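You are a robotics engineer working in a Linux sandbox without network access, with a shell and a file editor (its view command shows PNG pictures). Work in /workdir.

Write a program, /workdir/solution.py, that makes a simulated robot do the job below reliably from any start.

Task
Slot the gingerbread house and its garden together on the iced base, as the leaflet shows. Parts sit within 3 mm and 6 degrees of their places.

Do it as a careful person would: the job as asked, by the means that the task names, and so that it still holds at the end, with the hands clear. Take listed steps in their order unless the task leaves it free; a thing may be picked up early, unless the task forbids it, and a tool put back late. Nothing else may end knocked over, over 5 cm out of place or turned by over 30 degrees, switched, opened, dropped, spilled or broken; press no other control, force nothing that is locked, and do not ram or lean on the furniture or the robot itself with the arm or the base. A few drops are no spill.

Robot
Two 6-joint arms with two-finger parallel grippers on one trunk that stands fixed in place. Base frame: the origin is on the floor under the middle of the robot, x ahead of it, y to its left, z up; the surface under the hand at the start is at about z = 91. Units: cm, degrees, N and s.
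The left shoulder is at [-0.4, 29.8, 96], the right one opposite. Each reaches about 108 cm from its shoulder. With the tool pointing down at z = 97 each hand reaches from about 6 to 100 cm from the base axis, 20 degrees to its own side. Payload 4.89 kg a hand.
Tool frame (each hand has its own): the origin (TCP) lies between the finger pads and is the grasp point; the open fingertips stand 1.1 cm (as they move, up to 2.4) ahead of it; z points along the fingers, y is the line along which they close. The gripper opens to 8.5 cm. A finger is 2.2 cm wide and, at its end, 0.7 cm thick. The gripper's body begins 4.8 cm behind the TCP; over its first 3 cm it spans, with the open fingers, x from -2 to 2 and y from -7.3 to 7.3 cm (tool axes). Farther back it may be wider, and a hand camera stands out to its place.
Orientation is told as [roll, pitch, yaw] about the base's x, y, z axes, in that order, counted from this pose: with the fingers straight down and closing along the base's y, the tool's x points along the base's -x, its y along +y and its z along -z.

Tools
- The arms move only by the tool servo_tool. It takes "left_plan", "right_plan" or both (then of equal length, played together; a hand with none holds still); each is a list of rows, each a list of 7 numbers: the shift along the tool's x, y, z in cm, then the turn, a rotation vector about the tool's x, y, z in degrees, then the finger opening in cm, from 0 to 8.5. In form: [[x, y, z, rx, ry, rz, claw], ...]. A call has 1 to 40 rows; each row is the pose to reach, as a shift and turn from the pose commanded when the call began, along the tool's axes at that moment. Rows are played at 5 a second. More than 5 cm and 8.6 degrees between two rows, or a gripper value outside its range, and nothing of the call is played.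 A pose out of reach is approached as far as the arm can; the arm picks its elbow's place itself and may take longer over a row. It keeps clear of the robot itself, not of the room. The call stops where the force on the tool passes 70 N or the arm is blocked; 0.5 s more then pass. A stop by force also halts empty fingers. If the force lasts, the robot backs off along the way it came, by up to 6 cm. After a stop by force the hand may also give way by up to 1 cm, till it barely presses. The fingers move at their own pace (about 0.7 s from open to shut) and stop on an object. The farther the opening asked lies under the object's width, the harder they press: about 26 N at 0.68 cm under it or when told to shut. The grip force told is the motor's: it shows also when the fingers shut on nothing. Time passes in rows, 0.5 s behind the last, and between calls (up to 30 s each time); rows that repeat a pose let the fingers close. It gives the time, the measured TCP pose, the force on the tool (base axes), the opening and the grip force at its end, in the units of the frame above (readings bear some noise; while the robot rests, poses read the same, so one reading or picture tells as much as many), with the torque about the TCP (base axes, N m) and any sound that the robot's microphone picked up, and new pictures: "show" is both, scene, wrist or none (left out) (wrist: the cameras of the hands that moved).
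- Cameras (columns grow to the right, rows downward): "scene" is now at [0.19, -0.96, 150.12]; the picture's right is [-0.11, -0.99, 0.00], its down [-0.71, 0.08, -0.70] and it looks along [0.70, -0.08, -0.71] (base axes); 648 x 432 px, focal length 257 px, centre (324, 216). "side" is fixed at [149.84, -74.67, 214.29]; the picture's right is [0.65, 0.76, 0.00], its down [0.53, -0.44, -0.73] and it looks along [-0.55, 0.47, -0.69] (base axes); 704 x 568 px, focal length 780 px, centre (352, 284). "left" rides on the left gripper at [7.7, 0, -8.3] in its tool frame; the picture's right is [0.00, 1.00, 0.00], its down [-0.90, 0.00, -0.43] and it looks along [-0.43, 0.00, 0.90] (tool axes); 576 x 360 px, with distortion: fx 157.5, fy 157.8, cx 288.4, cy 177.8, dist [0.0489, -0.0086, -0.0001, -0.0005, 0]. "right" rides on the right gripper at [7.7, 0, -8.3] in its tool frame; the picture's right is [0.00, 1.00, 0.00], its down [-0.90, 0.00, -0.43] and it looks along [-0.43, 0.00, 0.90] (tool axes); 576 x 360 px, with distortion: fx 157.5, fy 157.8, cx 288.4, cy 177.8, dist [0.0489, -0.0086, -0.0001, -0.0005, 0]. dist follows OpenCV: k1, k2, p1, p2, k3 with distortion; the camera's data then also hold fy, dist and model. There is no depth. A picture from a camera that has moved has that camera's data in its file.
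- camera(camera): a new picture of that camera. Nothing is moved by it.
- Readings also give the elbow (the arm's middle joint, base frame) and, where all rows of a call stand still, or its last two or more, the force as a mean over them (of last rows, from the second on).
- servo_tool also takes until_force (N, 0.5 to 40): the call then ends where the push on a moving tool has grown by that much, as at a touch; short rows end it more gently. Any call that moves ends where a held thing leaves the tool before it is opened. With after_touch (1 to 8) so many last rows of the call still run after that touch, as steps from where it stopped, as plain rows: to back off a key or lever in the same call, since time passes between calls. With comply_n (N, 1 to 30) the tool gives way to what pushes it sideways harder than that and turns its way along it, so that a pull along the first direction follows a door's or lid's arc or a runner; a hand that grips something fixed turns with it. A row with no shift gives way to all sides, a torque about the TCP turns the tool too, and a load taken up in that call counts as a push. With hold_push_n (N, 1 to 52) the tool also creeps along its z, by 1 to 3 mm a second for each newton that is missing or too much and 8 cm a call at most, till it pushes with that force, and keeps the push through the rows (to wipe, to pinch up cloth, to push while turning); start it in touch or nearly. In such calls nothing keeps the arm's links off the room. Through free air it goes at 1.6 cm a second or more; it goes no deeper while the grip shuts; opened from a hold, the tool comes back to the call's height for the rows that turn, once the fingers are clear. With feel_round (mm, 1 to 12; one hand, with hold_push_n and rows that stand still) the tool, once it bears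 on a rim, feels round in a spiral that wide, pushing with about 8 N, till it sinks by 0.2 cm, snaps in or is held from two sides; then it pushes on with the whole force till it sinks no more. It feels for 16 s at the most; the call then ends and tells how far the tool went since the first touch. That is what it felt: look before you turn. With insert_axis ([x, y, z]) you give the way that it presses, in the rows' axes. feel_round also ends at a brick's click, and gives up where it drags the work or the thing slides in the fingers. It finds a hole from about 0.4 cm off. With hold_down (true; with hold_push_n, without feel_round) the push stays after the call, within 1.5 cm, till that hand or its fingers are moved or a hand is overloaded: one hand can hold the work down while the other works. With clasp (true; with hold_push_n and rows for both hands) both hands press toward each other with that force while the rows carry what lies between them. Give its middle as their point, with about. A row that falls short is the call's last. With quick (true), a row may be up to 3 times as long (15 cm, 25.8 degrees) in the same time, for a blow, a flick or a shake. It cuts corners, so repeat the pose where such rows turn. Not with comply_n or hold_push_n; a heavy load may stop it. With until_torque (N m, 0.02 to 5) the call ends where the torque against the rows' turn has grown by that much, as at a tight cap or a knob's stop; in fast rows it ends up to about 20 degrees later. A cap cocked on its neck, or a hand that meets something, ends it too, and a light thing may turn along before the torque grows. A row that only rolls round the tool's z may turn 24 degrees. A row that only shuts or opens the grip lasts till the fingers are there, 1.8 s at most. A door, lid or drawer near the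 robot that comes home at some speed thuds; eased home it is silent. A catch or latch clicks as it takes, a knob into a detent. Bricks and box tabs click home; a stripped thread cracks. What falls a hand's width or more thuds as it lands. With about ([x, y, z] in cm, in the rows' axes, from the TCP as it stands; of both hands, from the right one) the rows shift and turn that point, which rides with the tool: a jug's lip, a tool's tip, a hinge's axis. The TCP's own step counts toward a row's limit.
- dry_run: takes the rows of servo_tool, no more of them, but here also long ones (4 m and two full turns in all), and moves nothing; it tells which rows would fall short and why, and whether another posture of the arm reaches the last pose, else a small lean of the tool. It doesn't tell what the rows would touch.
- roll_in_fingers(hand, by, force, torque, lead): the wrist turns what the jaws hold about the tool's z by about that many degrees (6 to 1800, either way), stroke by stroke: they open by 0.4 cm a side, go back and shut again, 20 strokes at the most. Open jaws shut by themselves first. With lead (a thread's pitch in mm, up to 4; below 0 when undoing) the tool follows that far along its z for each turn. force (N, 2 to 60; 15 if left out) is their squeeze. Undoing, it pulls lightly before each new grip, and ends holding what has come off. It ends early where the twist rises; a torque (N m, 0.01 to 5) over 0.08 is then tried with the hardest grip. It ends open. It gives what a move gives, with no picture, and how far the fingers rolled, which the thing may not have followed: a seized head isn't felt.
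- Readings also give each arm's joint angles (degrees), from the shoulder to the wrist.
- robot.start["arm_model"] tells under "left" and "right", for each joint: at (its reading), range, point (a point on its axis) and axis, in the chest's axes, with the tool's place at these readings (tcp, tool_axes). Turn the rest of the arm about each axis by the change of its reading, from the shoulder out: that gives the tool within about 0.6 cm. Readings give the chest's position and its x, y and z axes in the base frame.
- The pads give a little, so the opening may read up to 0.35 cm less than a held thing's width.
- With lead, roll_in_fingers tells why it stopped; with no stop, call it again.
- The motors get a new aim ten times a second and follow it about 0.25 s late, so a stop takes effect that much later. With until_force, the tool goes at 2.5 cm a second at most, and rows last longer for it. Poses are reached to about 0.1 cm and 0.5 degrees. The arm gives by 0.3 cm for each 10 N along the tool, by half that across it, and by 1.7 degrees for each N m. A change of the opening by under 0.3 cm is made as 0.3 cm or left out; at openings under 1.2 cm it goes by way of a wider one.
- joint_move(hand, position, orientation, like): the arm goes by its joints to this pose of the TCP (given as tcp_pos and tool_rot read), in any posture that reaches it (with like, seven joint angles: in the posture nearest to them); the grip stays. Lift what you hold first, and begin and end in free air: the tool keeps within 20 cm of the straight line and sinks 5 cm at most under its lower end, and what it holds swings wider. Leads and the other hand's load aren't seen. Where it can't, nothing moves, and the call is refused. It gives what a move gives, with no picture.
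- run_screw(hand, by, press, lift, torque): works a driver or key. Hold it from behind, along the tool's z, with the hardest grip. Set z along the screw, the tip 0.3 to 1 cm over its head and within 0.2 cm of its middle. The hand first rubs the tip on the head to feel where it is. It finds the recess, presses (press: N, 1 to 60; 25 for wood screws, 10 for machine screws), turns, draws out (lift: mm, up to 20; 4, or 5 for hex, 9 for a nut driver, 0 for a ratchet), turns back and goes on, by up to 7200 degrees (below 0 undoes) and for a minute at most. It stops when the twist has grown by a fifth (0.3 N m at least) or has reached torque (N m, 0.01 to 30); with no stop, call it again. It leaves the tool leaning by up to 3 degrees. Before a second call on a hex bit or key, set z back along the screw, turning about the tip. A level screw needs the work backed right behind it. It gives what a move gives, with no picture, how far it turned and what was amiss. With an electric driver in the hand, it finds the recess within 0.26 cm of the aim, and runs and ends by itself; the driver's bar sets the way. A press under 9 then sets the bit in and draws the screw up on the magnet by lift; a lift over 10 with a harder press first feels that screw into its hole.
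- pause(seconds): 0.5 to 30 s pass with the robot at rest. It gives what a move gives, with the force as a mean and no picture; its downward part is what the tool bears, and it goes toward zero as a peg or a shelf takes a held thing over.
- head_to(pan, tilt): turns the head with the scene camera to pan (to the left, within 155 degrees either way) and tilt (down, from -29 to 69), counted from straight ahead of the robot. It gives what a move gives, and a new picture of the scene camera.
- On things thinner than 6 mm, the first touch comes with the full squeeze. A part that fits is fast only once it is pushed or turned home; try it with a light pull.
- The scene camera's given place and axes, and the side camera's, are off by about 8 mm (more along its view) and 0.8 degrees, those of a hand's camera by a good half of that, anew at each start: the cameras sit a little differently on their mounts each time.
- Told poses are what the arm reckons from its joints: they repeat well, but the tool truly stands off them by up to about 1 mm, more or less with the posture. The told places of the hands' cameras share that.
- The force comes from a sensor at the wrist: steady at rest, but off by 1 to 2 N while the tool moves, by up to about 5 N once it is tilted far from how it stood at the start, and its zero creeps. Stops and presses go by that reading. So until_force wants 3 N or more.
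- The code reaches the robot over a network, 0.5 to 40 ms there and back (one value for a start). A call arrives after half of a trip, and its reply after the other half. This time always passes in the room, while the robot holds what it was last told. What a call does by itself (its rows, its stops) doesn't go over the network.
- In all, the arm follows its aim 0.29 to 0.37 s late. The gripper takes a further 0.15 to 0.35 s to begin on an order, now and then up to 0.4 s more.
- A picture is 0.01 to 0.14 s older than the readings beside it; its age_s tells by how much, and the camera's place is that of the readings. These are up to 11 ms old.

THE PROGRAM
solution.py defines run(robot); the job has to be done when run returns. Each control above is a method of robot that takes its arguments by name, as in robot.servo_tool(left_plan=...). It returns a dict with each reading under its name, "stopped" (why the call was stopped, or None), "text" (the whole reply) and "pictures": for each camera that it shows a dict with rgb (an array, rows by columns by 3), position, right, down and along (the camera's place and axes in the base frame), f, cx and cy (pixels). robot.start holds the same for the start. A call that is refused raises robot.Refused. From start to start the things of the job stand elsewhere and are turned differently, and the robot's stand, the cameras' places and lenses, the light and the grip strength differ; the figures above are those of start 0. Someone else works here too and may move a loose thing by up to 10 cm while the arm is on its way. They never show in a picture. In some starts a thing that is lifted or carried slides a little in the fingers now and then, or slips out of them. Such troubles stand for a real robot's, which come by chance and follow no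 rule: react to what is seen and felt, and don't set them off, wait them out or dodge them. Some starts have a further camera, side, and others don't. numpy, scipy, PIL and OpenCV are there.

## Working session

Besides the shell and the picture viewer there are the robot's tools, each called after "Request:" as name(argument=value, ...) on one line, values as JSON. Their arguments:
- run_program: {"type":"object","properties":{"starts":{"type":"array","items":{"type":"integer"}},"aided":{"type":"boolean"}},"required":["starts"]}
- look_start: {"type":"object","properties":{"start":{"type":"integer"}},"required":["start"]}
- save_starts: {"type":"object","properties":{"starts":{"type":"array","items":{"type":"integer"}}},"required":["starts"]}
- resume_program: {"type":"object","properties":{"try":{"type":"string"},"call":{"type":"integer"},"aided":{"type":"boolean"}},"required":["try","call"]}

Start 0 reads:
t: 0.0
left_tcp_pos: [47.17, 5.07, 117.42]
left_tool_rot: [0.0, 0.0, -0.1]
left_contact_force: [0.0, 0.0, 0.0]
left_wrist_torque: [0.0, 0.0, 0.0]
left_finger_gap: 8.52
left_grip_force: 0.0
left_joint angles: [27.8, 6.2, 0.0, 78.9, 85.1, 90.0, 27.8]
left_elbow: [9.7, 39.2, 138.31]
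right_tcp_pos: [42.98, -36.01, 118.93]
right_tool_rot: [-0.1, 0.0, -0.1]
right_contact_force: [0.0, 0.0, 0.0]
right_wrist_torque: [0.0, 0.0, 0.0]
right_finger_gap: 8.52
right_grip_force: 0.0
right_joint angles: [-11.7, -18.6, 0.0, 98.6, 79.9, 90.1, -11.6]
right_elbow: [-7.19, -38.6, 136.3]
chest position: [-0.01, 0.0, 96.0]
chest axes: [[1.0, -0.0004, 0.0], [0.0004, 1.0, 0.0], [0.0, 0.0, 1.0]]
head pan, tilt: [-6.2, 45.3]
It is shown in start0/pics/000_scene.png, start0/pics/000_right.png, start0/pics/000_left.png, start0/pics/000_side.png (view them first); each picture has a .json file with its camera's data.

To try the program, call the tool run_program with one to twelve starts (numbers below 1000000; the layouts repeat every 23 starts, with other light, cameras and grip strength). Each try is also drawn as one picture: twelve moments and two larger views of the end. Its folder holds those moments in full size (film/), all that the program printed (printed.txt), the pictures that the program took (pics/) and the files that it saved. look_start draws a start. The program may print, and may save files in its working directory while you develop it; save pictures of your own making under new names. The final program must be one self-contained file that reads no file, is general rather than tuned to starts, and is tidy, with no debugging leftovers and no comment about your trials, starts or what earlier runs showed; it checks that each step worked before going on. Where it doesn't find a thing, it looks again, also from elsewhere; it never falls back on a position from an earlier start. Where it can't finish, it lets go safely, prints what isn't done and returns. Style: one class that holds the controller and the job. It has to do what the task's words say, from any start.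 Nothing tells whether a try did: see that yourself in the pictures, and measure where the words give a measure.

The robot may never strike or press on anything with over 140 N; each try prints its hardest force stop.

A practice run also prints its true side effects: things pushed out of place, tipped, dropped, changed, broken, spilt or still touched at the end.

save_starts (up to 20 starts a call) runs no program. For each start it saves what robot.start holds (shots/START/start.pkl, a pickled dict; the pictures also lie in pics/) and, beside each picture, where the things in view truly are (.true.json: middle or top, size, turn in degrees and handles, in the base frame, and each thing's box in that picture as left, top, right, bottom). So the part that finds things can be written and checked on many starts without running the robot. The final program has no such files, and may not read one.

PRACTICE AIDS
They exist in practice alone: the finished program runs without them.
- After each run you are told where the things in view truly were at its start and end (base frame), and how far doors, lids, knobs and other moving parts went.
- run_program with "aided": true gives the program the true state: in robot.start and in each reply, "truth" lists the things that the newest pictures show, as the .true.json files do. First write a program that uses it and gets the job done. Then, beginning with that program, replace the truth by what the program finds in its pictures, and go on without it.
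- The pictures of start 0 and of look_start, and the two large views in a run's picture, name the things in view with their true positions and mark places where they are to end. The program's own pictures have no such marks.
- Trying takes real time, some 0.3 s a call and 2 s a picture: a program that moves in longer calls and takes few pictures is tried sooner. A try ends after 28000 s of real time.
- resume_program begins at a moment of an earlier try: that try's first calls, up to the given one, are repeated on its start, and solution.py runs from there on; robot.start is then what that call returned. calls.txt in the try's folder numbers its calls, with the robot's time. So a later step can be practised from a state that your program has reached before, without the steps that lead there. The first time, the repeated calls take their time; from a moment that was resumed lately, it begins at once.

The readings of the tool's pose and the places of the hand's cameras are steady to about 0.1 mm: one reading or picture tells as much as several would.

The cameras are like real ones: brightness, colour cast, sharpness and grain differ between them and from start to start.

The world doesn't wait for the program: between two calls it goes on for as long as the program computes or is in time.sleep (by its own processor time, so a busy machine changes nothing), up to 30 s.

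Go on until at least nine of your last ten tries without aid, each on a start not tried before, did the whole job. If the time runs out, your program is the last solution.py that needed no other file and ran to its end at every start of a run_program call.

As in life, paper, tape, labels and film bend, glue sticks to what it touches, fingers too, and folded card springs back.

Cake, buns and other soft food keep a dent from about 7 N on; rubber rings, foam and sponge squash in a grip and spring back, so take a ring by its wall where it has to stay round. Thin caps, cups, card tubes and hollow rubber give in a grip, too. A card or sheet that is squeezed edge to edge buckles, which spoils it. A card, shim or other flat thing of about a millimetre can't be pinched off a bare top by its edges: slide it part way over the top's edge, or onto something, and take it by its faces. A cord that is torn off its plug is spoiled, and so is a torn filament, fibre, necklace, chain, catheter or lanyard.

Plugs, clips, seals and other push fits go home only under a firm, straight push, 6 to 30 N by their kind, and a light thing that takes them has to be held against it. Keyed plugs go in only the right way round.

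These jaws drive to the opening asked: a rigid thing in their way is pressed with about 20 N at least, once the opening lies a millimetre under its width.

```bash
cd /workdir; ls -laR . | head -50; nproc; free -g; python3 -c "import cv2, scipy, numpy; print(cv2.__version__, scipy.__version__, numpy.__version__)"
```

```text
.:
total 16
drwxr-xr-x  4 agent agent 4096 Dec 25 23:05 .
drwxr-xr-x 22 root  root  4096 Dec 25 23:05 ..
drwxr-xr-x  2 agent agent 4096 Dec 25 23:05 pics
drwxr-xr-x  3 agent agent 4096 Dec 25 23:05 start0

./pics:
total 8
drwxr-xr-x 2 agent agent 4096 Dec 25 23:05 .
drwxr-xr-x 4 agent agent 4096 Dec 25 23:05 ..

./start0:
total 12
drwxr-xr-x 3 agent agent 4096 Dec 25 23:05 .
drwxr-xr-x 4 agent agent 4096 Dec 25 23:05 ..
drwxr-xr-x 2 agent agent 4096 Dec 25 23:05 pics

./start0/pics:
total 1788
drwxr-xr-x 2 agent agent   4096 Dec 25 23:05 .
drwxr-xr-x 3 agent agent   4096 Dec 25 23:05 ..
-rw-r--r-- 1 agent agent    268 Jan  1  1970 000_left.json
-rw-r--r-- 1 agent agent 335664 Jan  1  1970 000_left.png
-rw-r--r-- 1 agent agent    274 Jan  1  1970 000_right.json
-rw-r--r-- 1 agent agent 301412 Jan  1  1970 000_right.png
-rw-r--r-- 1 agent agent    194 Jan  1  1970 000_scene.json
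-rw-r--r-- 1 agent agent 447360 Jan  1  1970 000_scene.png
-rw-r--r-- 1 agent agent    197 Jan  1  1970 000_side.json
-rw-r--r-- 1 agent agent 716215 Jan  1  1970 000_side.png
2
               total        used        free      shared  buff/cache   available
Mem:               3           0           3           0           0           3
Swap:              0           0           0
4.12.0 1.16.1 2.3.5
```

View /workdir/start0/pics/000_scene.png

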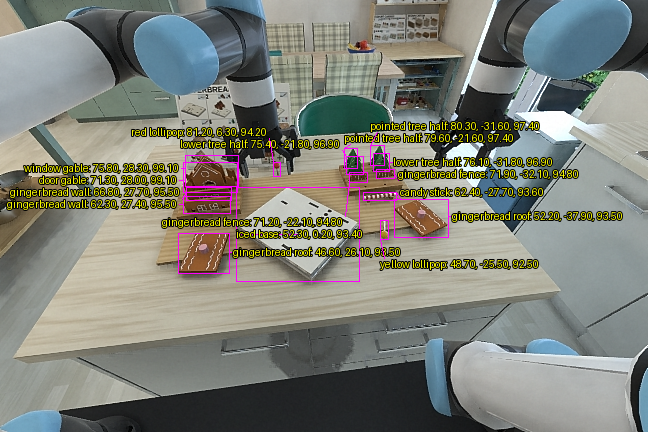

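View /workdir/start0/pics/000_right.png

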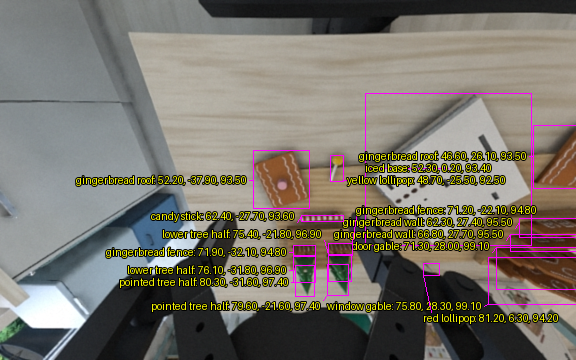

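View /workdir/start0/pics/000_left.png

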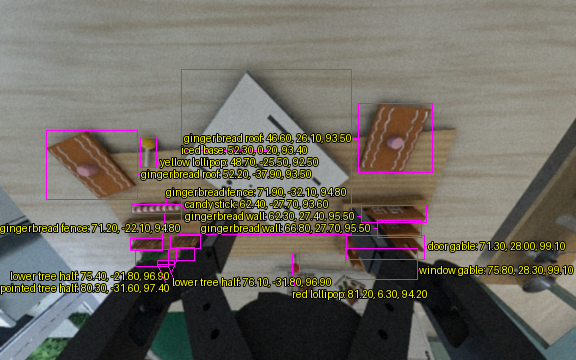

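View /workdir/start0/pics/000_side.png

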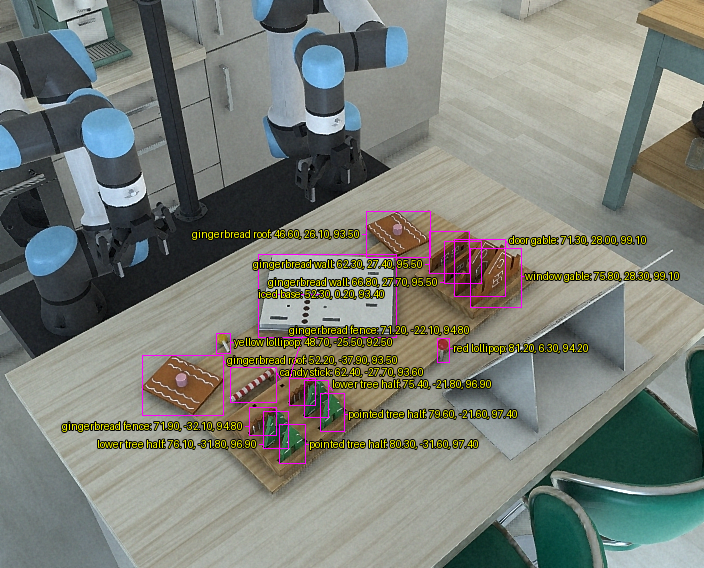

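Request:
save_starts(starts=[0,1,2,3,4,5,6,7,8,9,10,11])

```text
shots/0: start.pkl, pics/000_scene.true.json, pics/000_right.true.json, pics/000_left.true.json, pics/000_side.true.json
shots/1: start.pkl, pics/000_scene.true.json, pics/000_right.true.json, pics/000_left.true.json, pics/000_side.true.json
shots/2: start.pkl, pics/000_scene.true.json, pics/000_right.true.json, pics/000_left.true.json
shots/3: start.pkl, pics/000_scene.true.json, pics/000_right.true.json, pics/000_left.true.json
shots/4: start.pkl, pics/000_scene.true.json, pics/000_right.true.json, pics/000_left.true.json
shots/5: start.pkl, pics/000_scene.true.json, pics/000_right.true.json, pics/000_left.true.json
shots/6: start.pkl, pics/000_scene.true.json, pics/000_right.true.json, pics/000_left.true.json
shots/7: start.pkl, pics/000_scene.true.json, pics/000_right.true.json, pics/000_left.true.json
shots/8: start.pkl, pics/000_scene.true.json, pics/000_right.true.json, pics/000_left.true.json, pics/000_side.true.json
shots/9: start.pkl, pics/000_scene.true.json, pics/000_right.true.json, pics/000_left.true.json
shots/10: start.pkl, pics/000_scene.true.json, pics/000_right.true.json, pics/000_left.true.json, pics/000_side.true.json
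shots/11: start.pkl, pics/000_scene.true.json, pics/000_right.true.json, pics/000_left.true.json
```

```bash
cd /workdir; cat start0/pics/*.json; echo; ls -R shots | head -40
```

```text
{"position": [39.5, 5.06, 125.76], "right": [0.0012, 1.0, -0.0004], "down": [0.9029, -0.001, 0.43], "along": [0.43, -0.0008, -0.9029], "f": 157.5, "cx": 288.4, "cy": 177.8, "fy": 157.8, "dist": [0.0489, -0.0086, -0.0001, -0.0005, 0], "model": "radial", "age_s": 0.038}{"position": [35.31, -36.01, 127.37], "right": [0.0018, 1.0, -0.0009], "down": [0.903, -0.0012, 0.4297], "along": [0.4297, -0.0016, -0.903], "f": 157.5, "cx": 288.4, "cy": 177.8, "fy": 157.8, "dist": [0.0489, -0.0086, -0.0001, -0.0005, 0], "model": "radial", "age_s": 0.037}{"position": [0.19, -0.96, 150.12], "right": [-0.1084, -0.9941, 0.0], "down": [-0.7068, 0.0771, -0.7032], "along": [0.699, -0.0762, -0.711], "f": 256.9, "cx": 324.0, "cy": 216.0, "age_s": 0.032}{"position": [149.84, -74.67, 214.29], "right": [0.6458, 0.7635, 0.0], "down": [0.5258, -0.4447, -0.7251], "along": [-0.5536, 0.4682, -0.6887], "f": 780.3, "cx": 352.0, "cy": 284.0, "age_s": 0.023}
shots:
0
1
10
11
2
3
4
5
6
7
8
9

shots/0:
pics
start.pkl

shots/0/pics:
000_left.json
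000_left.png
000_left.true.json
000_right.json
000_right.png
000_right.true.json
000_scene.json
000_scene.png
000_scene.true.json
000_side.json
000_side.png
000_side.true.json

shots/1:
pics
start.pkl

shots/1/pics:
000_left.json
000_left.png
000_left.true.json
```

Request:
save_starts(starts=[12,13,14,15,16,17,18,19,20,21,22])

```text
shots/12: start.pkl, pics/000_scene.true.json, pics/000_right.true.json, pics/000_left.true.json
shots/13: start.pkl, pics/000_scene.true.json, pics/000_right.true.json, pics/000_left.true.json
shots/14: start.pkl, pics/000_scene.true.json, pics/000_right.true.json, pics/000_left.true.json
shots/15: start.pkl, pics/000_scene.true.json, pics/000_right.true.json, pics/000_left.true.json, pics/000_side.true.json
shots/16: start.pkl, pics/000_scene.true.json, pics/000_right.true.json, pics/000_left.true.json
shots/17: start.pkl, pics/000_scene.true.json, pics/000_right.true.json, pics/000_left.true.json
shots/18: start.pkl, pics/000_scene.true.json, pics/000_right.true.json, pics/000_left.true.json
shots/19: start.pkl, pics/000_scene.true.json, pics/000_right.true.json, pics/000_left.true.json
shots/20: start.pkl, pics/000_scene.true.json, pics/000_right.true.json, pics/000_left.true.json
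shots/21: start.pkl, pics/000_scene.true.json, pics/000_right.true.json, pics/000_left.true.json, pics/000_side.true.json
shots/22: start.pkl, pics/000_scene.true.json, pics/000_right.true.json, pics/000_left.true.json
```

```bash
cd /workdir; cat shots/0/pics/000_scene.true.json; echo; python3 -c "
import pickle
s=pickle.load(open('shots/0/start.pkl','rb'))
for k,v in s.items():
    if k=='pictures':
        for c,p in v.items(): print(c,{a:(b.shape if hasattr(b,'shape') else b) for a,b in p.items()})
    else: print(k,v)
"
```

```text
{"time_s": 0.0, "things": [{"name": "iced base", "centre": [52.3, 0.2, 93.4], "size": [29.0, 23.0, 2.4], "yaw": 46.0, "tilt": 0, "foot_top_z": [92.2, 94.6], "box": [236, 187, 359, 281]}, {"name": "window gable", "centre": [75.8, 28.3, 99.1], "size": [16.0, 0.8, 13.1], "yaw": -86.0, "tilt": 0, "foot_top_z": [92.5, 105.6], "box": [185, 155, 238, 186]}, {"name": "door gable", "centre": [71.3, 28.0, 99.1], "size": [16.0, 0.8, 13.1], "yaw": -86.0, "tilt": 0, "foot_top_z": [92.5, 105.6], "box": [183, 162, 237, 192]}, {"name": "gingerbread wall", "centre": [66.8, 27.7, 95.5], "size": [12.8, 0.8, 6.0], "yaw": -86.0, "tilt": 0, "foot_top_z": [92.5, 98.5], "box": [186, 187, 231, 200]}, {"name": "gingerbread roof", "centre": [46.6, 26.1, 93.5], "size": [9.8, 13.0, 2.6], "yaw": -97.0, "tilt": 0, "foot_top_z": [92.2, 94.8], "box": [178, 233, 229, 273]}, {"name": "gingerbread wall", "centre": [62.3, 27.4, 95.5], "size": [12.8, 0.8, 6.0], "yaw": -86.0, "tilt": 0, "foot_top_z": [92.5, 98.5], "box": [183, 196, 230, 213]}, {"name": "gingerbread roof", "centre": [52.2, -37.9, 93.5], "size": [9.8, 13.0, 2.6], "yaw": -70.0, "tilt": 0, "foot_top_z": [92.2, 94.8], "box": [394, 199, 448, 237]}, {"name": "candy stick", "centre": [62.4, -27.7, 93.6], "size": [1.2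, 11.0, 1.2], "yaw": 4.0, "tilt": 0, "foot_top_z": [93.0, 94.2], "box": [363, 192, 396, 200]}, {"name": "lower tree half", "centre": [75.4, -21.8, 96.9], "size": [6.4, 0.8, 8.7], "yaw": -86.0, "tilt": 0, "foot_top_z": [92.5, 101.2], "box": [346, 156, 363, 174]}, {"name": "lower tree half", "centre": [76.1, -31.8, 96.9], "size": [6.4, 0.8, 8.7], "yaw": -86.0, "tilt": 0, "foot_top_z": [92.5, 101.2], "box": [373, 153, 389, 171]}, {"name": "pointed tree half", "centre": [79.6, -21.6, 97.4], "size": [6.4, 0.8, 9.8], "yaw": -86.0, "tilt": 0, "foot_top_z": [92.5, 102.3], "box": [344, 148, 357, 168]}, {"name": "pointed tree half", "centre": [80.3, -31.6, 97.4], "size": [6.4, 0.8, 9.8], "yaw": -86.0, "tilt": 0, "foot_top_z": [92.5, 102.3], "box": [370, 145, 384, 165]}, {"name": "gingerbread fence", "centre": [71.2, -22.1, 94.8], "size": [6.0, 0.8, 4.5], "yaw": -86.0, "tilt": 0, "foot_top_z": [92.5, 97.0], "box": [349, 172, 367, 182]}, {"name": "gingerbread fence", "centre": [71.9, -32.1, 94.8], "size": [6.0, 0.8, 4.5], "yaw": -86.0, "tilt": 0, "foot_top_z": [92.5, 97.0], "box": [376, 169, 394, 178]}, {"name": "red lollipop", "centre": [81.2, 6.3, 94.2], "size": [2.4, 2.3, 6.4], "yaw": 178.0, "tilt": 0, "foot_top_z": [91.0, 97.4], "box": [273, 162, 280, 176]}, {"name": "yellow lollipop", "centre": [48.7, -25.5, 92.5], "size": [2.4, 2.3, 6.4], "yaw": 42.0, "tilt": 102, "foot_top_z": [90.4, 94.6], "box": [380, 220, 388, 239]}]}
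stopped None
text t: 0.0
left_tcp_pos: [47.17, 5.07, 117.42]
left_tool_rot: [0.0, 0.0, -0.1]
left_contact_force: [0.0, 0.0, 0.0]
left_wrist_torque: [0.0, 0.0, 0.0]
left_finger_gap: 8.52
left_grip_force: 0.0
left_joint angles: [27.8, 6.2, 0.0, 78.9, 85.1, 90.0, 27.8]
left_elbow: [9.7, 39.2, 138.31]
right_tcp_pos: [42.98, -36.01, 118.93]
right_tool_rot: [-0.1, 0.0, -0.1]
right_contact_force: [0.0, 0.0, 0.0]
right_wrist_torque: [0.0, 0.0, 0.0]
right_finger_gap: 8.52
right_grip_force: 0.0
right_joint angles: [-11.7, -18.6, 0.0, 98.6, 79.9, 90.1, -11.6]
right_elbow: [-7.19, -38.6, 136.3]
chest position: [-0.01, 0.0, 96.0]
chest axes: [[1.0, -0.0004, 0.0], [0.0004, 1.0, 0.0], [0.0, 0.0, 1.0]]
head pan, tilt: [-6.2, 45.3]
t 0.0
left_tcp_pos [47.17, 5.07, 117.42]
left_tool_rot [0.0, 0.0, -0.1]
left_contact_force [0.0, 0.0, 0.0]
left_wrist_torque [0.0, 0.0, 0.0]
left_finger_gap 8.52
left_grip_force 0.0
left_joint angles [27.8, 6.2, 0.0, 78.9, 85.1, 90.0, 27.8]
left_elbow [9.7, 39.2, 138.31]
right_tcp_pos [42.98, -36.01, 118.93]
right_tool_rot [-0.1, 0.0, -0.1]
right_contact_force [0.0, 0.0, 0.0]
right_wrist_torque [0.0, 0.0, 0.0]
right_finger_gap 8.52
right_grip_force 0.0
right_joint angles [-11.7, -18.6, 0.0, 98.6, 79.9, 90.1, -11.6]
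right_elbow [-7.19, -38.6, 136.3]
chest position [-0.01, 0.0, 96.0]
chest axes [[1.0, -0.0004, 0.0], [0.0004, 1.0, 0.0], [0.0, 0.0, 1.0]]
head pan, tilt [-6.2, 45.3]
scene {'position': (3,), 'right': (3,), 'down': (3,), 'along': (3,), 'f': 256.9, 'cx': 324.0, 'cy': 216.0, 'age_s': 0.032, 'rgb': (432, 648, 3)}
right {'position': (3,), 'right': (3,), 'down': (3,), 'along': (3,), 'f': 157.5, 'cx': 288.4, 'cy': 177.8, 'fy': 157.8, 'dist': (5,), 'model': 'radial', 'age_s': 0.037, 'rgb': (360, 576, 3)}
left {'position': (3,), 'right': (3,), 'down': (3,), 'along': (3,), 'f': 157.5, 'cx': 288.4, 'cy': 177.8, 'fy': 157.8, 'dist': (5,), 'model': 'radial', 'age_s': 0.038, 'rgb': (360, 576, 3)}
side {'position': (3,), 'right': (3,), 'down': (3,), 'along': (3,), 'f': 780.3, 'cx': 352.0, 'cy': 284.0, 'age_s': 0.023, 'rgb': (568, 704, 3)}
arm_model {'left': {'at': [27.85, 6.2, 0.0, 78.88, 85.07, 89.99, 27.82], 'range': [[-170.0, 170.0], [-95.0, 112.0], [0.0, 0.0], [2.0, 164.0], [-66.0, 273.0], [-170.0, 170.0], [-175.0, 175.0]], 'point': [[6.0, 42.0, 0.0], [-0.45, 29.8, 0.0], [-0.45, 29.8, 0.0], [9.73, 39.24, 42.25], [44.26, 21.0, 45.62], [38.33, 9.77, 45.62], [47.17, 5.09, 35.61]], 'axis': [[0.0, 0.0, -1.0], [0.4671, 0.8842, 0.0], [0.0, 0.0, 0.0], [0.4671, 0.8842, 0.0], [-0.4671, -0.8842, 0.0], [0.8842, -0.4671, -0.0001], [0.0002, 0.0001, 1.0]], 'slides': [False, False, False, False, False, False, False], 'tcp': [47.17, 5.09, 21.41], 'tool_axes': [[-1.0, 0.0005, 0.0002], [0.0005, 1.0, -0.0001], [-0.0002, -0.0001, -1.0]]}, 'right': {'at': [-11.68, -18.65, 0.0, 98.57, 79.91, 90.06, -11.64], 'range': [[-170.0, 170.0], [-95.0, 112.0], [0.0, 0.0], [2.0, 164.0], [-66.0, 273.0], [-170.0, 170.0], [-175.0, 175.0]], 'point': [[6.0, -42.0, 0.0], [8.79, -28.49, 0.0], [8.79, -28.49, 0.0], [-7.16, -38.57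, 40.27], [30.63, -46.38, 47.13], [33.2, -33.94, 47.13], [42.99, -35.97, 37.12]], 'axis': [[0.0, 0.0, 1.0], [0.2024, 0.9793, 0.0], [0.0, 0.0, 0.0], [0.2024, 0.9793, 0.0], [-0.2024, -0.9793, 0.0], [-0.9793, 0.2024, 0.0002], [-0.0004, -0.0009, -1.0]], 'slides': [False, False, False, False, False, False, False], 'tcp': [42.99, -35.98, 22.92], 'tool_axes': [[-1.0, 0.0007, 0.0004], [0.0007, 1.0, -0.0009], [-0.0004, -0.0009, -1.0]]}}
```

```bash
cd /workdir; cat > util.py <<'E'
import json,glob,pickle,numpy as np
def truth(s):
    d={}
    out=[]
    seen=set()
    for f in sorted(glob.glob(f'/workdir/shots/{s}/pics/*.true.json')):
        for t in json.load(open(f))['things']:
            k=(t['name'],tuple(t['centre']))
            if k not in seen:
                seen.add(k); out.append(t)
    return sorted(out,key=lambda t:t['name'])
def start(s): return pickle.load(open(f'/workdir/shots/{s}/start.pkl','rb'))
E
python3 -c "
from util import *
for s in range(23):
    st=start(s)
    print('==',s,st['left_tcp_pos'],st['right_tcp_pos'],st['chest position'],st['head pan, tilt'],list(st['pictures']), st['pictures']['left']['f'],st['pictures']['scene']['f'],st['pictures']['left']['rgb'].shape)
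    if s<6:
      for t in truth(s): print('   ',t['name'],t['centre'],t['size'],t['yaw'],t['tilt'],t['foot_top_z'],[k for k in t if k not in ('name','centre','size','yaw','tilt','foot_top_z','box')])
"
python3 -c "
from util import *
import cv2
for g in range(4):
  ims=[]
  for s in range(g*6,g*6+6):
    s=min(s,22)
    im=start(s)['pictures']['scene']['rgb'][:,:,::-1].copy()
    cv2.putText(im,str(s),(10,30),0,1,(0,0,255),2)
    ims.append(cv2.resize(im,(648,432)))
  cv2.imwrite(f'pics/m{g}.png',np.vstack([np.hstack(ims[:3]),np.hstack(ims[3:])]))
"
```

```text
== 0 [47.17, 5.07, 117.42] [42.98, -36.01, 118.93] [-0.01, 0.0, 96.0] [-6.2, 45.3] ['scene', 'right', 'left', 'side'] 157.5 256.9 (360, 576, 3)
    candy stick [62.4, -27.7, 93.6] [1.2, 11.0, 1.2] 4.0 0 [93.0, 94.2] []
    door gable [71.3, 28.0, 99.1] [16.0, 0.8, 13.1] -86.0 0 [92.5, 105.6] []
    gingerbread fence [71.2, -22.1, 94.8] [6.0, 0.8, 4.5] -86.0 0 [92.5, 97.0] []
    gingerbread fence [71.9, -32.1, 94.8] [6.0, 0.8, 4.5] -86.0 0 [92.5, 97.0] []
    gingerbread roof [46.6, 26.1, 93.5] [9.8, 13.0, 2.6] -97.0 0 [92.2, 94.8] []
    gingerbread roof [52.2, -37.9, 93.5] [9.8, 13.0, 2.6] -70.0 0 [92.2, 94.8] []
    gingerbread wall [66.8, 27.7, 95.5] [12.8, 0.8, 6.0] -86.0 0 [92.5, 98.5] []
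    gingerbread wall [62.3, 27.4, 95.5] [12.8, 0.8, 6.0] -86.0 0 [92.5, 98.5] []
    iced base [52.3, 0.2, 93.4] [29.0, 23.0, 2.4] 46.0 0 [92.2, 94.6] []
    lower tree half [75.4, -21.8, 96.9] [6.4, 0.8, 8.7] -86.0 0 [92.5, 101.2] []
    lower tree half [76.1, -31.8, 96.9] [6.4, 0.8, 8.7] -86.0 0 [92.5, 101.2] []
    pointed tree half [79.6, -21.6, 97.4] [6.4, 0.8, 9.8] -86.0 0 [92.5, 102.3] []
    pointed tree half [80.3, -31.6, 97.4] [6.4, 0.8, 9.8] -86.0 0 [92.5, 102.3] []
    red lollipop [81.2, 6.3, 94.2] [2.4, 2.3, 6.4] 178.0 0 [91.0, 97.4] []
    window gable [75.8, 28.3, 99.1] [16.0, 0.8, 13.1] -86.0 0 [92.5, 105.6] []
    yellow lollipop [48.7, -25.5, 92.5] [2.4, 2.3, 6.4] 42.0 102 [90.4, 94.6] []
== 1 [36.43, 13.29, 126.55] [48.92, -27.46, 121.07] [-0.01, 0.01, 96.01] [6.8, 36.9] ['scene', 'right', 'left', 'side'] 157.5 320.8 (360, 576, 3)
    candy stick [71.1, -21.5, 93.6] [1.2, 11.0, 1.2] 3.0 0 [93.0, 94.2] []
    door gable [80.4, 34.1, 99.1] [16.0, 0.8, 13.1] -87.0 0 [92.5, 105.6] []
    gingerbread fence [80.0, -16.0, 94.8] [6.0, 0.8, 4.5] -87.0 0 [92.5, 97.0] []
    gingerbread fence [80.6, -26.0, 94.8] [6.0, 0.8, 4.5] -87.0 0 [92.5, 97.0] []
    gingerbread roof [56.7, 30.2, 93.5] [9.8, 13.0, 2.6] -76.0 0 [92.2, 94.8] []
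    gingerbread roof [57.1, -22.8, 93.4] [9.8, 13.0, 2.6] 60.0 8 [91.0, 95.9] []
    gingerbread wall [75.9, 33.8, 95.5] [12.8, 0.8, 6.0] -87.0 0 [92.5, 98.5] []
    gingerbread wall [71.4, 33.6, 95.5] [12.8, 0.8, 6.0] -87.0 0 [92.5, 98.5] []
    iced base [65.8, 7.9, 93.4] [29.0, 23.0, 2.4] -88.0 0 [92.2, 94.6] []
    lower tree half [84.2, -15.8, 96.9] [6.4, 0.8, 8.7] -87.0 0 [92.5, 101.2] []
    lower tree half [84.8, -25.8, 96.9] [6.4, 0.8, 8.7] -87.0 0 [92.5, 101.2] []
    pointed tree half [88.4, -15.6, 97.4] [6.4, 0.8, 9.8] -87.0 0 [92.5, 102.3] []
    pointed tree half [89.0, -25.5, 97.4] [6.4, 0.8, 9.8] -87.0 0 [92.5, 102.3] []
    red lollipop [88.3, -7.8, 93.0] [2.4, 2.3, 6.4] 52.0 80 [91.3, 94.7] []
    window gable [84.9, 34.3, 99.1] [16.0, 0.8, 13.1] -87.0 0 [92.5, 105.6] []
    yellow lollipop [81.2, -7.7, 93.0] [2.4, 2.3, 6.4] 8.0 80 [91.3, 94.7] []
== 2 [46.28, 10.35, 119.68] [49.2, -26.86, 123.51] [-0.01, -0.01, 96.02] [-0.6, 42.6] ['scene', 'right', 'left'] 157.5 255.8 (360, 576, 3)
    candy stick [66.5, -26.0, 93.6] [1.2, 11.0, 1.2] 1.0 0 [93.0, 94.2] []
    door gable [78.0, 29.2, 99.1] [16.0, 0.8, 13.1] -89.0 0 [92.5, 105.6] []
    gingerbread fence [75.6, -20.9, 94.8] [6.0, 0.8, 4.5] -89.0 0 [92.5, 97.0] []
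    gingerbread fence [75.8, -30.8, 94.8] [6.0, 0.8, 4.5] -89.0 0 [92.5, 97.0] []
    gingerbread roof [48.5, 5.5, 93.1] [9.8, 13.0, 2.6] -20.0 6 [91.0, 95.1] []
    gingerbread roof [50.3, -22.2, 93.1] [9.8, 13.0, 2.6] 7.0 9 [91.0, 95.2] []
    gingerbread wall [73.5, 29.1, 95.5] [12.8, 0.8, 6.0] -89.0 0 [92.5, 98.5] []
    gingerbread wall [69.0, 29.0, 95.5] [12.8, 0.8, 6.0] -89.0 0 [92.5, 98.5] []
    iced base [68.5, 1.5, 93.4] [29.0, 23.0, 2.4] -89.0 0 [92.2, 94.6] []
    lower tree half [79.8, -20.8, 96.9] [6.4, 0.8, 8.7] -89.0 0 [92.5, 101.2] []
    lower tree half [80.0, -30.8, 96.9] [6.4, 0.8, 8.7] -89.0 0 [92.5, 101.2] []
    pointed tree half [84.0, -20.7, 97.4] [6.4, 0.8, 9.8] -89.0 0 [92.5, 102.3] []
    pointed tree half [84.2, -30.7, 97.4] [6.4, 0.8, 9.8] -89.0 0 [92.5, 102.3] []
    red lollipop [85.6, -39.5, 91.8] [2.4, 2.3, 6.4] -104.0 80 [89.8, 93.8] []
    window gable [82.5, 29.3, 99.1] [16.0, 0.8, 13.1] -89.0 0 [92.5, 105.6] []
    yellow lollipop [52.2, -11.9, 92.5] [2.4, 2.3, 6.4] 121.0 66 [90.2, 94.8] []
== 3 [44.2, 17.26, 121.85] [51.29, -28.18, 121.79] [0.01, -0.01, 96.0] [13.1, 45.9] ['scene', 'right', 'left'] 157.5 289.8 (360, 576, 3)
    candy stick [57.7, -14.1, 93.6] [1.2, 11.0, 1.2] -9.0 0 [93.0, 94.2] []
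    door gable [78.1, 38.5, 99.1] [16.0, 0.8, 13.1] -99.0 0 [92.5, 105.6] []
    gingerbread fence [67.6, -10.5, 94.8] [6.0, 0.8, 4.5] -99.0 0 [92.5, 97.0] []
    gingerbread fence [66.1, -20.4, 94.8] [6.0, 0.8, 4.5] -99.0 0 [92.5, 97.0] []
    gingerbread roof [57.2, 46.8, 93.5] [9.8, 13.0, 2.6] 141.0 0 [92.2, 94.8] []
    gingerbread roof [44.0, -11.9, 93.5] [9.8, 13.0, 2.6] -127.0 8 [91.0, 95.9] []
    gingerbread wall [73.7, 39.1, 95.5] [12.8, 0.8, 6.0] -99.0 0 [92.5, 98.5] []
    gingerbread wall [69.2, 39.8, 95.5] [12.8, 0.8, 6.0] -99.0 0 [92.5, 98.5] []
    iced base [44.4, 17.0, 93.2] [29.0, 23.0, 2.4] 113.0 3 [91.0, 95.3] []
    lower tree half [71.7, -11.1, 96.9] [6.4, 0.8, 8.7] -99.0 0 [92.5, 101.2] []
    lower tree half [70.2, -21.0, 96.9] [6.4, 0.8, 8.7] -99.0 0 [92.5, 101.2] []
    pointed tree half [75.9, -11.7, 97.4] [6.4, 0.8, 9.8] -99.0 0 [92.5, 102.3] []
    pointed tree half [74.4, -21.6, 97.4] [6.4, 0.8, 9.8] -99.0 0 [92.5, 102.3] []
    red lollipop [68.5, 8.3, 93.0] [2.4, 2.3, 6.4] 156.0 80 [91.3, 94.7] []
    window gable [82.6, 37.8, 99.1] [16.0, 0.8, 13.1] -99.0 0 [92.5, 105.6] []
    yellow lollipop [73.9, -1.2, 93.0] [2.4, 2.3, 6.4] -123.0 80 [91.3, 94.7] []
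== 4 [51.07, 23.06, 122.43] [50.57, -24.2, 119.85] [-0.01, -0.01, 95.98] [6.8, 43.8] ['scene', 'right', 'left'] 157.5 251.5 (360, 576, 3)
    candy stick [62.3, -17.2, 93.6] [1.2, 11.0, 1.2] -2.0 0 [93.0, 94.2] []
    door gable [76.6, 37.3, 99.1] [16.0, 0.8, 13.1] -92.0 0 [92.5, 105.6] []
    gingerbread fence [71.7, -12.5, 94.8] [6.0, 0.8, 4.5] -92.0 0 [92.5, 97.0] []
    gingerbread fence [71.3, -22.5, 94.8] [6.0, 0.8, 4.5] -92.0 0 [92.5, 97.0] []
    gingerbread roof [57.0, 41.7, 93.5] [9.8, 13.0, 2.6] 50.0 0 [92.2, 94.8] []
    gingerbread roof [50.5, -24.4, 93.5] [9.8, 13.0, 2.6] 175.0 0 [92.2, 94.8] []
    gingerbread wall [72.1, 37.5, 95.5] [12.8, 0.8, 6.0] -92.0 0 [92.5, 98.5] []
    gingerbread wall [67.6, 37.6, 95.5] [12.8, 0.8, 6.0] -92.0 0 [92.5, 98.5] []
    iced base [53.4, 13.4, 93.4] [29.0, 23.0, 2.4] -29.0 0 [92.2, 94.6] []
    lower tree half [75.9, -12.7, 96.9] [6.4, 0.8, 8.7] -92.0 0 [92.5, 101.2] []
    lower tree half [75.5, -22.7, 96.9] [6.4, 0.8, 8.7] -92.0 0 [92.5, 101.2] []
    pointed tree half [80.1, -12.8, 97.4] [6.4, 0.8, 9.8] -92.0 0 [92.5, 102.3] []
    pointed tree half [79.7, -22.8, 97.4] [6.4, 0.8, 9.8] -92.0 0 [92.5, 102.3] []
    red lollipop [82.7, -5.9, 92.6] [2.4, 2.3, 6.4] -66.0 106 [90.3, 95.0] []
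    window gable [81.1, 37.2, 99.1] [16.0, 0.8, 13.1] -92.0 0 [92.5, 105.6] []
    yellow lollipop [78.2, 6.1, 93.0] [2.4, 2.3, 6.4] -67.0 80 [91.3, 94.7] []
== 5 [37.66, 9.31, 126.47] [43.43, -19.02, 126.37] [0.02, 0.02, 96.0] [2.9, 45.4] ['scene', 'right', 'left'] 157.5 271.8 (360, 576, 3)
    candy stick [60.8, -19.9, 93.6] [1.2, 11.0, 1.2] 11.0 0 [93.0, 94.2] []
    door gable [62.7, 36.5, 99.1] [16.0, 0.8, 13.1] -79.0 0 [92.5, 105.6] []
    gingerbread fence [68.9, -13.3, 94.8] [6.0, 0.8, 4.5] -79.0 0 [92.5, 97.0] []
    gingerbread fence [70.7, -23.1, 94.8] [6.0, 0.8, 4.5] -79.0 0 [92.5, 97.0] []
    gingerbread roof [40.0, 33.8, 93.5] [9.8, 13.0, 2.6] 64.0 0 [92.2, 94.8] []
    gingerbread roof [45.6, -18.9, 93.4] [9.8, 13.0, 2.6] -25.0 8 [91.0, 95.7] []
    gingerbread wall [58.2, 35.6, 95.5] [12.8, 0.8, 6.0] -79.0 0 [92.5, 98.5] []
    gingerbread wall [53.8, 34.8, 95.5] [12.8, 0.8, 6.0] -79.0 0 [92.5, 98.5] []
    iced base [52.1, 9.6, 93.4] [29.0, 23.0, 2.4] -82.0 0 [92.2, 94.6] []
    lower tree half [73.0, -12.5, 96.9] [6.4, 0.8, 8.7] -79.0 0 [92.5, 101.2] []
    lower tree half [74.8, -22.3, 96.9] [6.4, 0.8, 8.7] -79.0 0 [92.5, 101.2] []
    pointed tree half [77.1, -11.7, 97.4] [6.4, 0.8, 9.8] -79.0 0 [92.5, 102.3] []
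    pointed tree half [79.0, -21.5, 97.4] [6.4, 0.8, 9.8] -79.0 0 [92.5, 102.3] []
    red lollipop [59.6, -11.2, 93.0] [2.4, 2.3, 6.4] 51.0 80 [91.3, 94.7] []
    window gable [67.1, 37.3, 99.1] [16.0, 0.8, 13.1] -79.0 0 [92.5, 105.6] []
    yellow lollipop [54.0, -33.6, 92.6] [2.4, 2.3, 6.4] -25.0 104 [90.2, 95.0] []
== 6 [36.46, 13.31, 126.28] [50.41, -24.61, 121.19] [-0.01, -0.0, 95.99] [8.4, 37.1] ['scene', 'right', 'left'] 157.5 279.6 (360, 576, 3)
== 7 [46.06, 11.19, 117.05] [51.65, -21.77, 117.2] [0.0, -0.02, 95.97] [2.8, 45.9] ['scene', 'right', 'left'] 157.5 250.4 (360, 576, 3)
== 8 [48.51, 28.08, 118.72] [45.72, -12.92, 120.2] [-0.01, -0.0, 95.99] [11.3, 45.3] ['scene', 'right', 'left', 'side'] 157.5 264.5 (360, 576, 3)
== 9 [46.91, 7.1, 119.07] [49.62, -36.33, 124.71] [-0.02, 0.0, 96.01] [1.3, 47.9] ['scene', 'right', 'left'] 157.5 272.8 (360, 576, 3)
== 10 [37.24, 10.9, 125.98] [55.42, -29.3, 118.51] [-0.01, 0.01, 95.98] [3.9, 36.6] ['scene', 'right', 'left', 'side'] 157.5 309.6 (360, 576, 3)
== 11 [38.33, 5.91, 122.21] [53.84, -31.27, 122.67] [0.0, -0.01, 96.0] [4.7, 44.9] ['scene', 'right', 'left'] 157.5 247.2 (360, 576, 3)
== 12 [58.35, 37.47, 116.83] [37.76, -8.95, 124.09] [-0.0, -0.0, 96.01] [10.6, 44.4] ['scene', 'right', 'left'] 157.5 293.5 (360, 576, 3)
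== 13 [38.76, 1.17, 122.5] [41.64, -37.46, 125.14] [0.0, 0.01, 95.99] [-2.2, 43.9] ['scene', 'right', 'left'] 157.5 248.5 (360, 576, 3)
== 14 [38.33, 6.08, 126.69] [54.85, -35.54, 117.49] [-0.0, 0.0, 96.0] [1.3, 47.7] ['scene', 'right', 'left'] 157.5 262.4 (360, 576, 3)
== 15 [46.11, 10.97, 120.22] [46.65, -31.13, 122.25] [-0.01, -0.01, 96.0] [4.5, 36.9] ['scene', 'right', 'left', 'side'] 157.5 270.5 (360, 576, 3)
== 16 [52.35, 20.06, 119.87] [50.18, -24.95, 119.57] [-0.0, 0.01, 96.0] [10.2, 42.6] ['scene', 'right', 'left'] 157.5 300.6 (360, 576, 3)
== 17 [43.91, 17.9, 125.8] [50.25, -24.68, 121.63] [-0.0, -0.01, 95.99] [7.3, 41.3] ['scene', 'right', 'left'] 157.5 246.8 (360, 576, 3)
== 18 [51.84, 21.27, 121.54] [45.46, -13.56, 123.43] [0.01, 0.0, 96.01] [9.8, 42.9] ['scene', 'right', 'left'] 157.5 296.5 (360, 576, 3)
== 19 [38.65, 3.1, 122.64] [50.18, -46.66, 125.04] [-0.02, 0.02, 96.01] [-1.5, 54.0] ['scene', 'right', 'left'] 157.5 314.4 (360, 576, 3)
== 20 [46.27, 31.67, 121.13] [45.37, -13.93, 120.87] [-0.01, -0.0, 95.99] [19.8, 43.2] ['scene', 'right', 'left'] 157.5 257.1 (360, 576, 3)
== 21 [45.8, 12.48, 120.0] [41.12, -23.63, 125.92] [-0.01, -0.0, 96.01] [6.6, 49.6] ['scene', 'right', 'left', 'side'] 157.5 296.6 (360, 576, 3)
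== 22 [36.48, 13.24, 126.21] [49.07, -27.11, 121.92] [-0.03, -0.0, 96.0] [3.4, 45.6] ['scene', 'right', 'left'] 157.5 275.7 (360, 576, 3)
```

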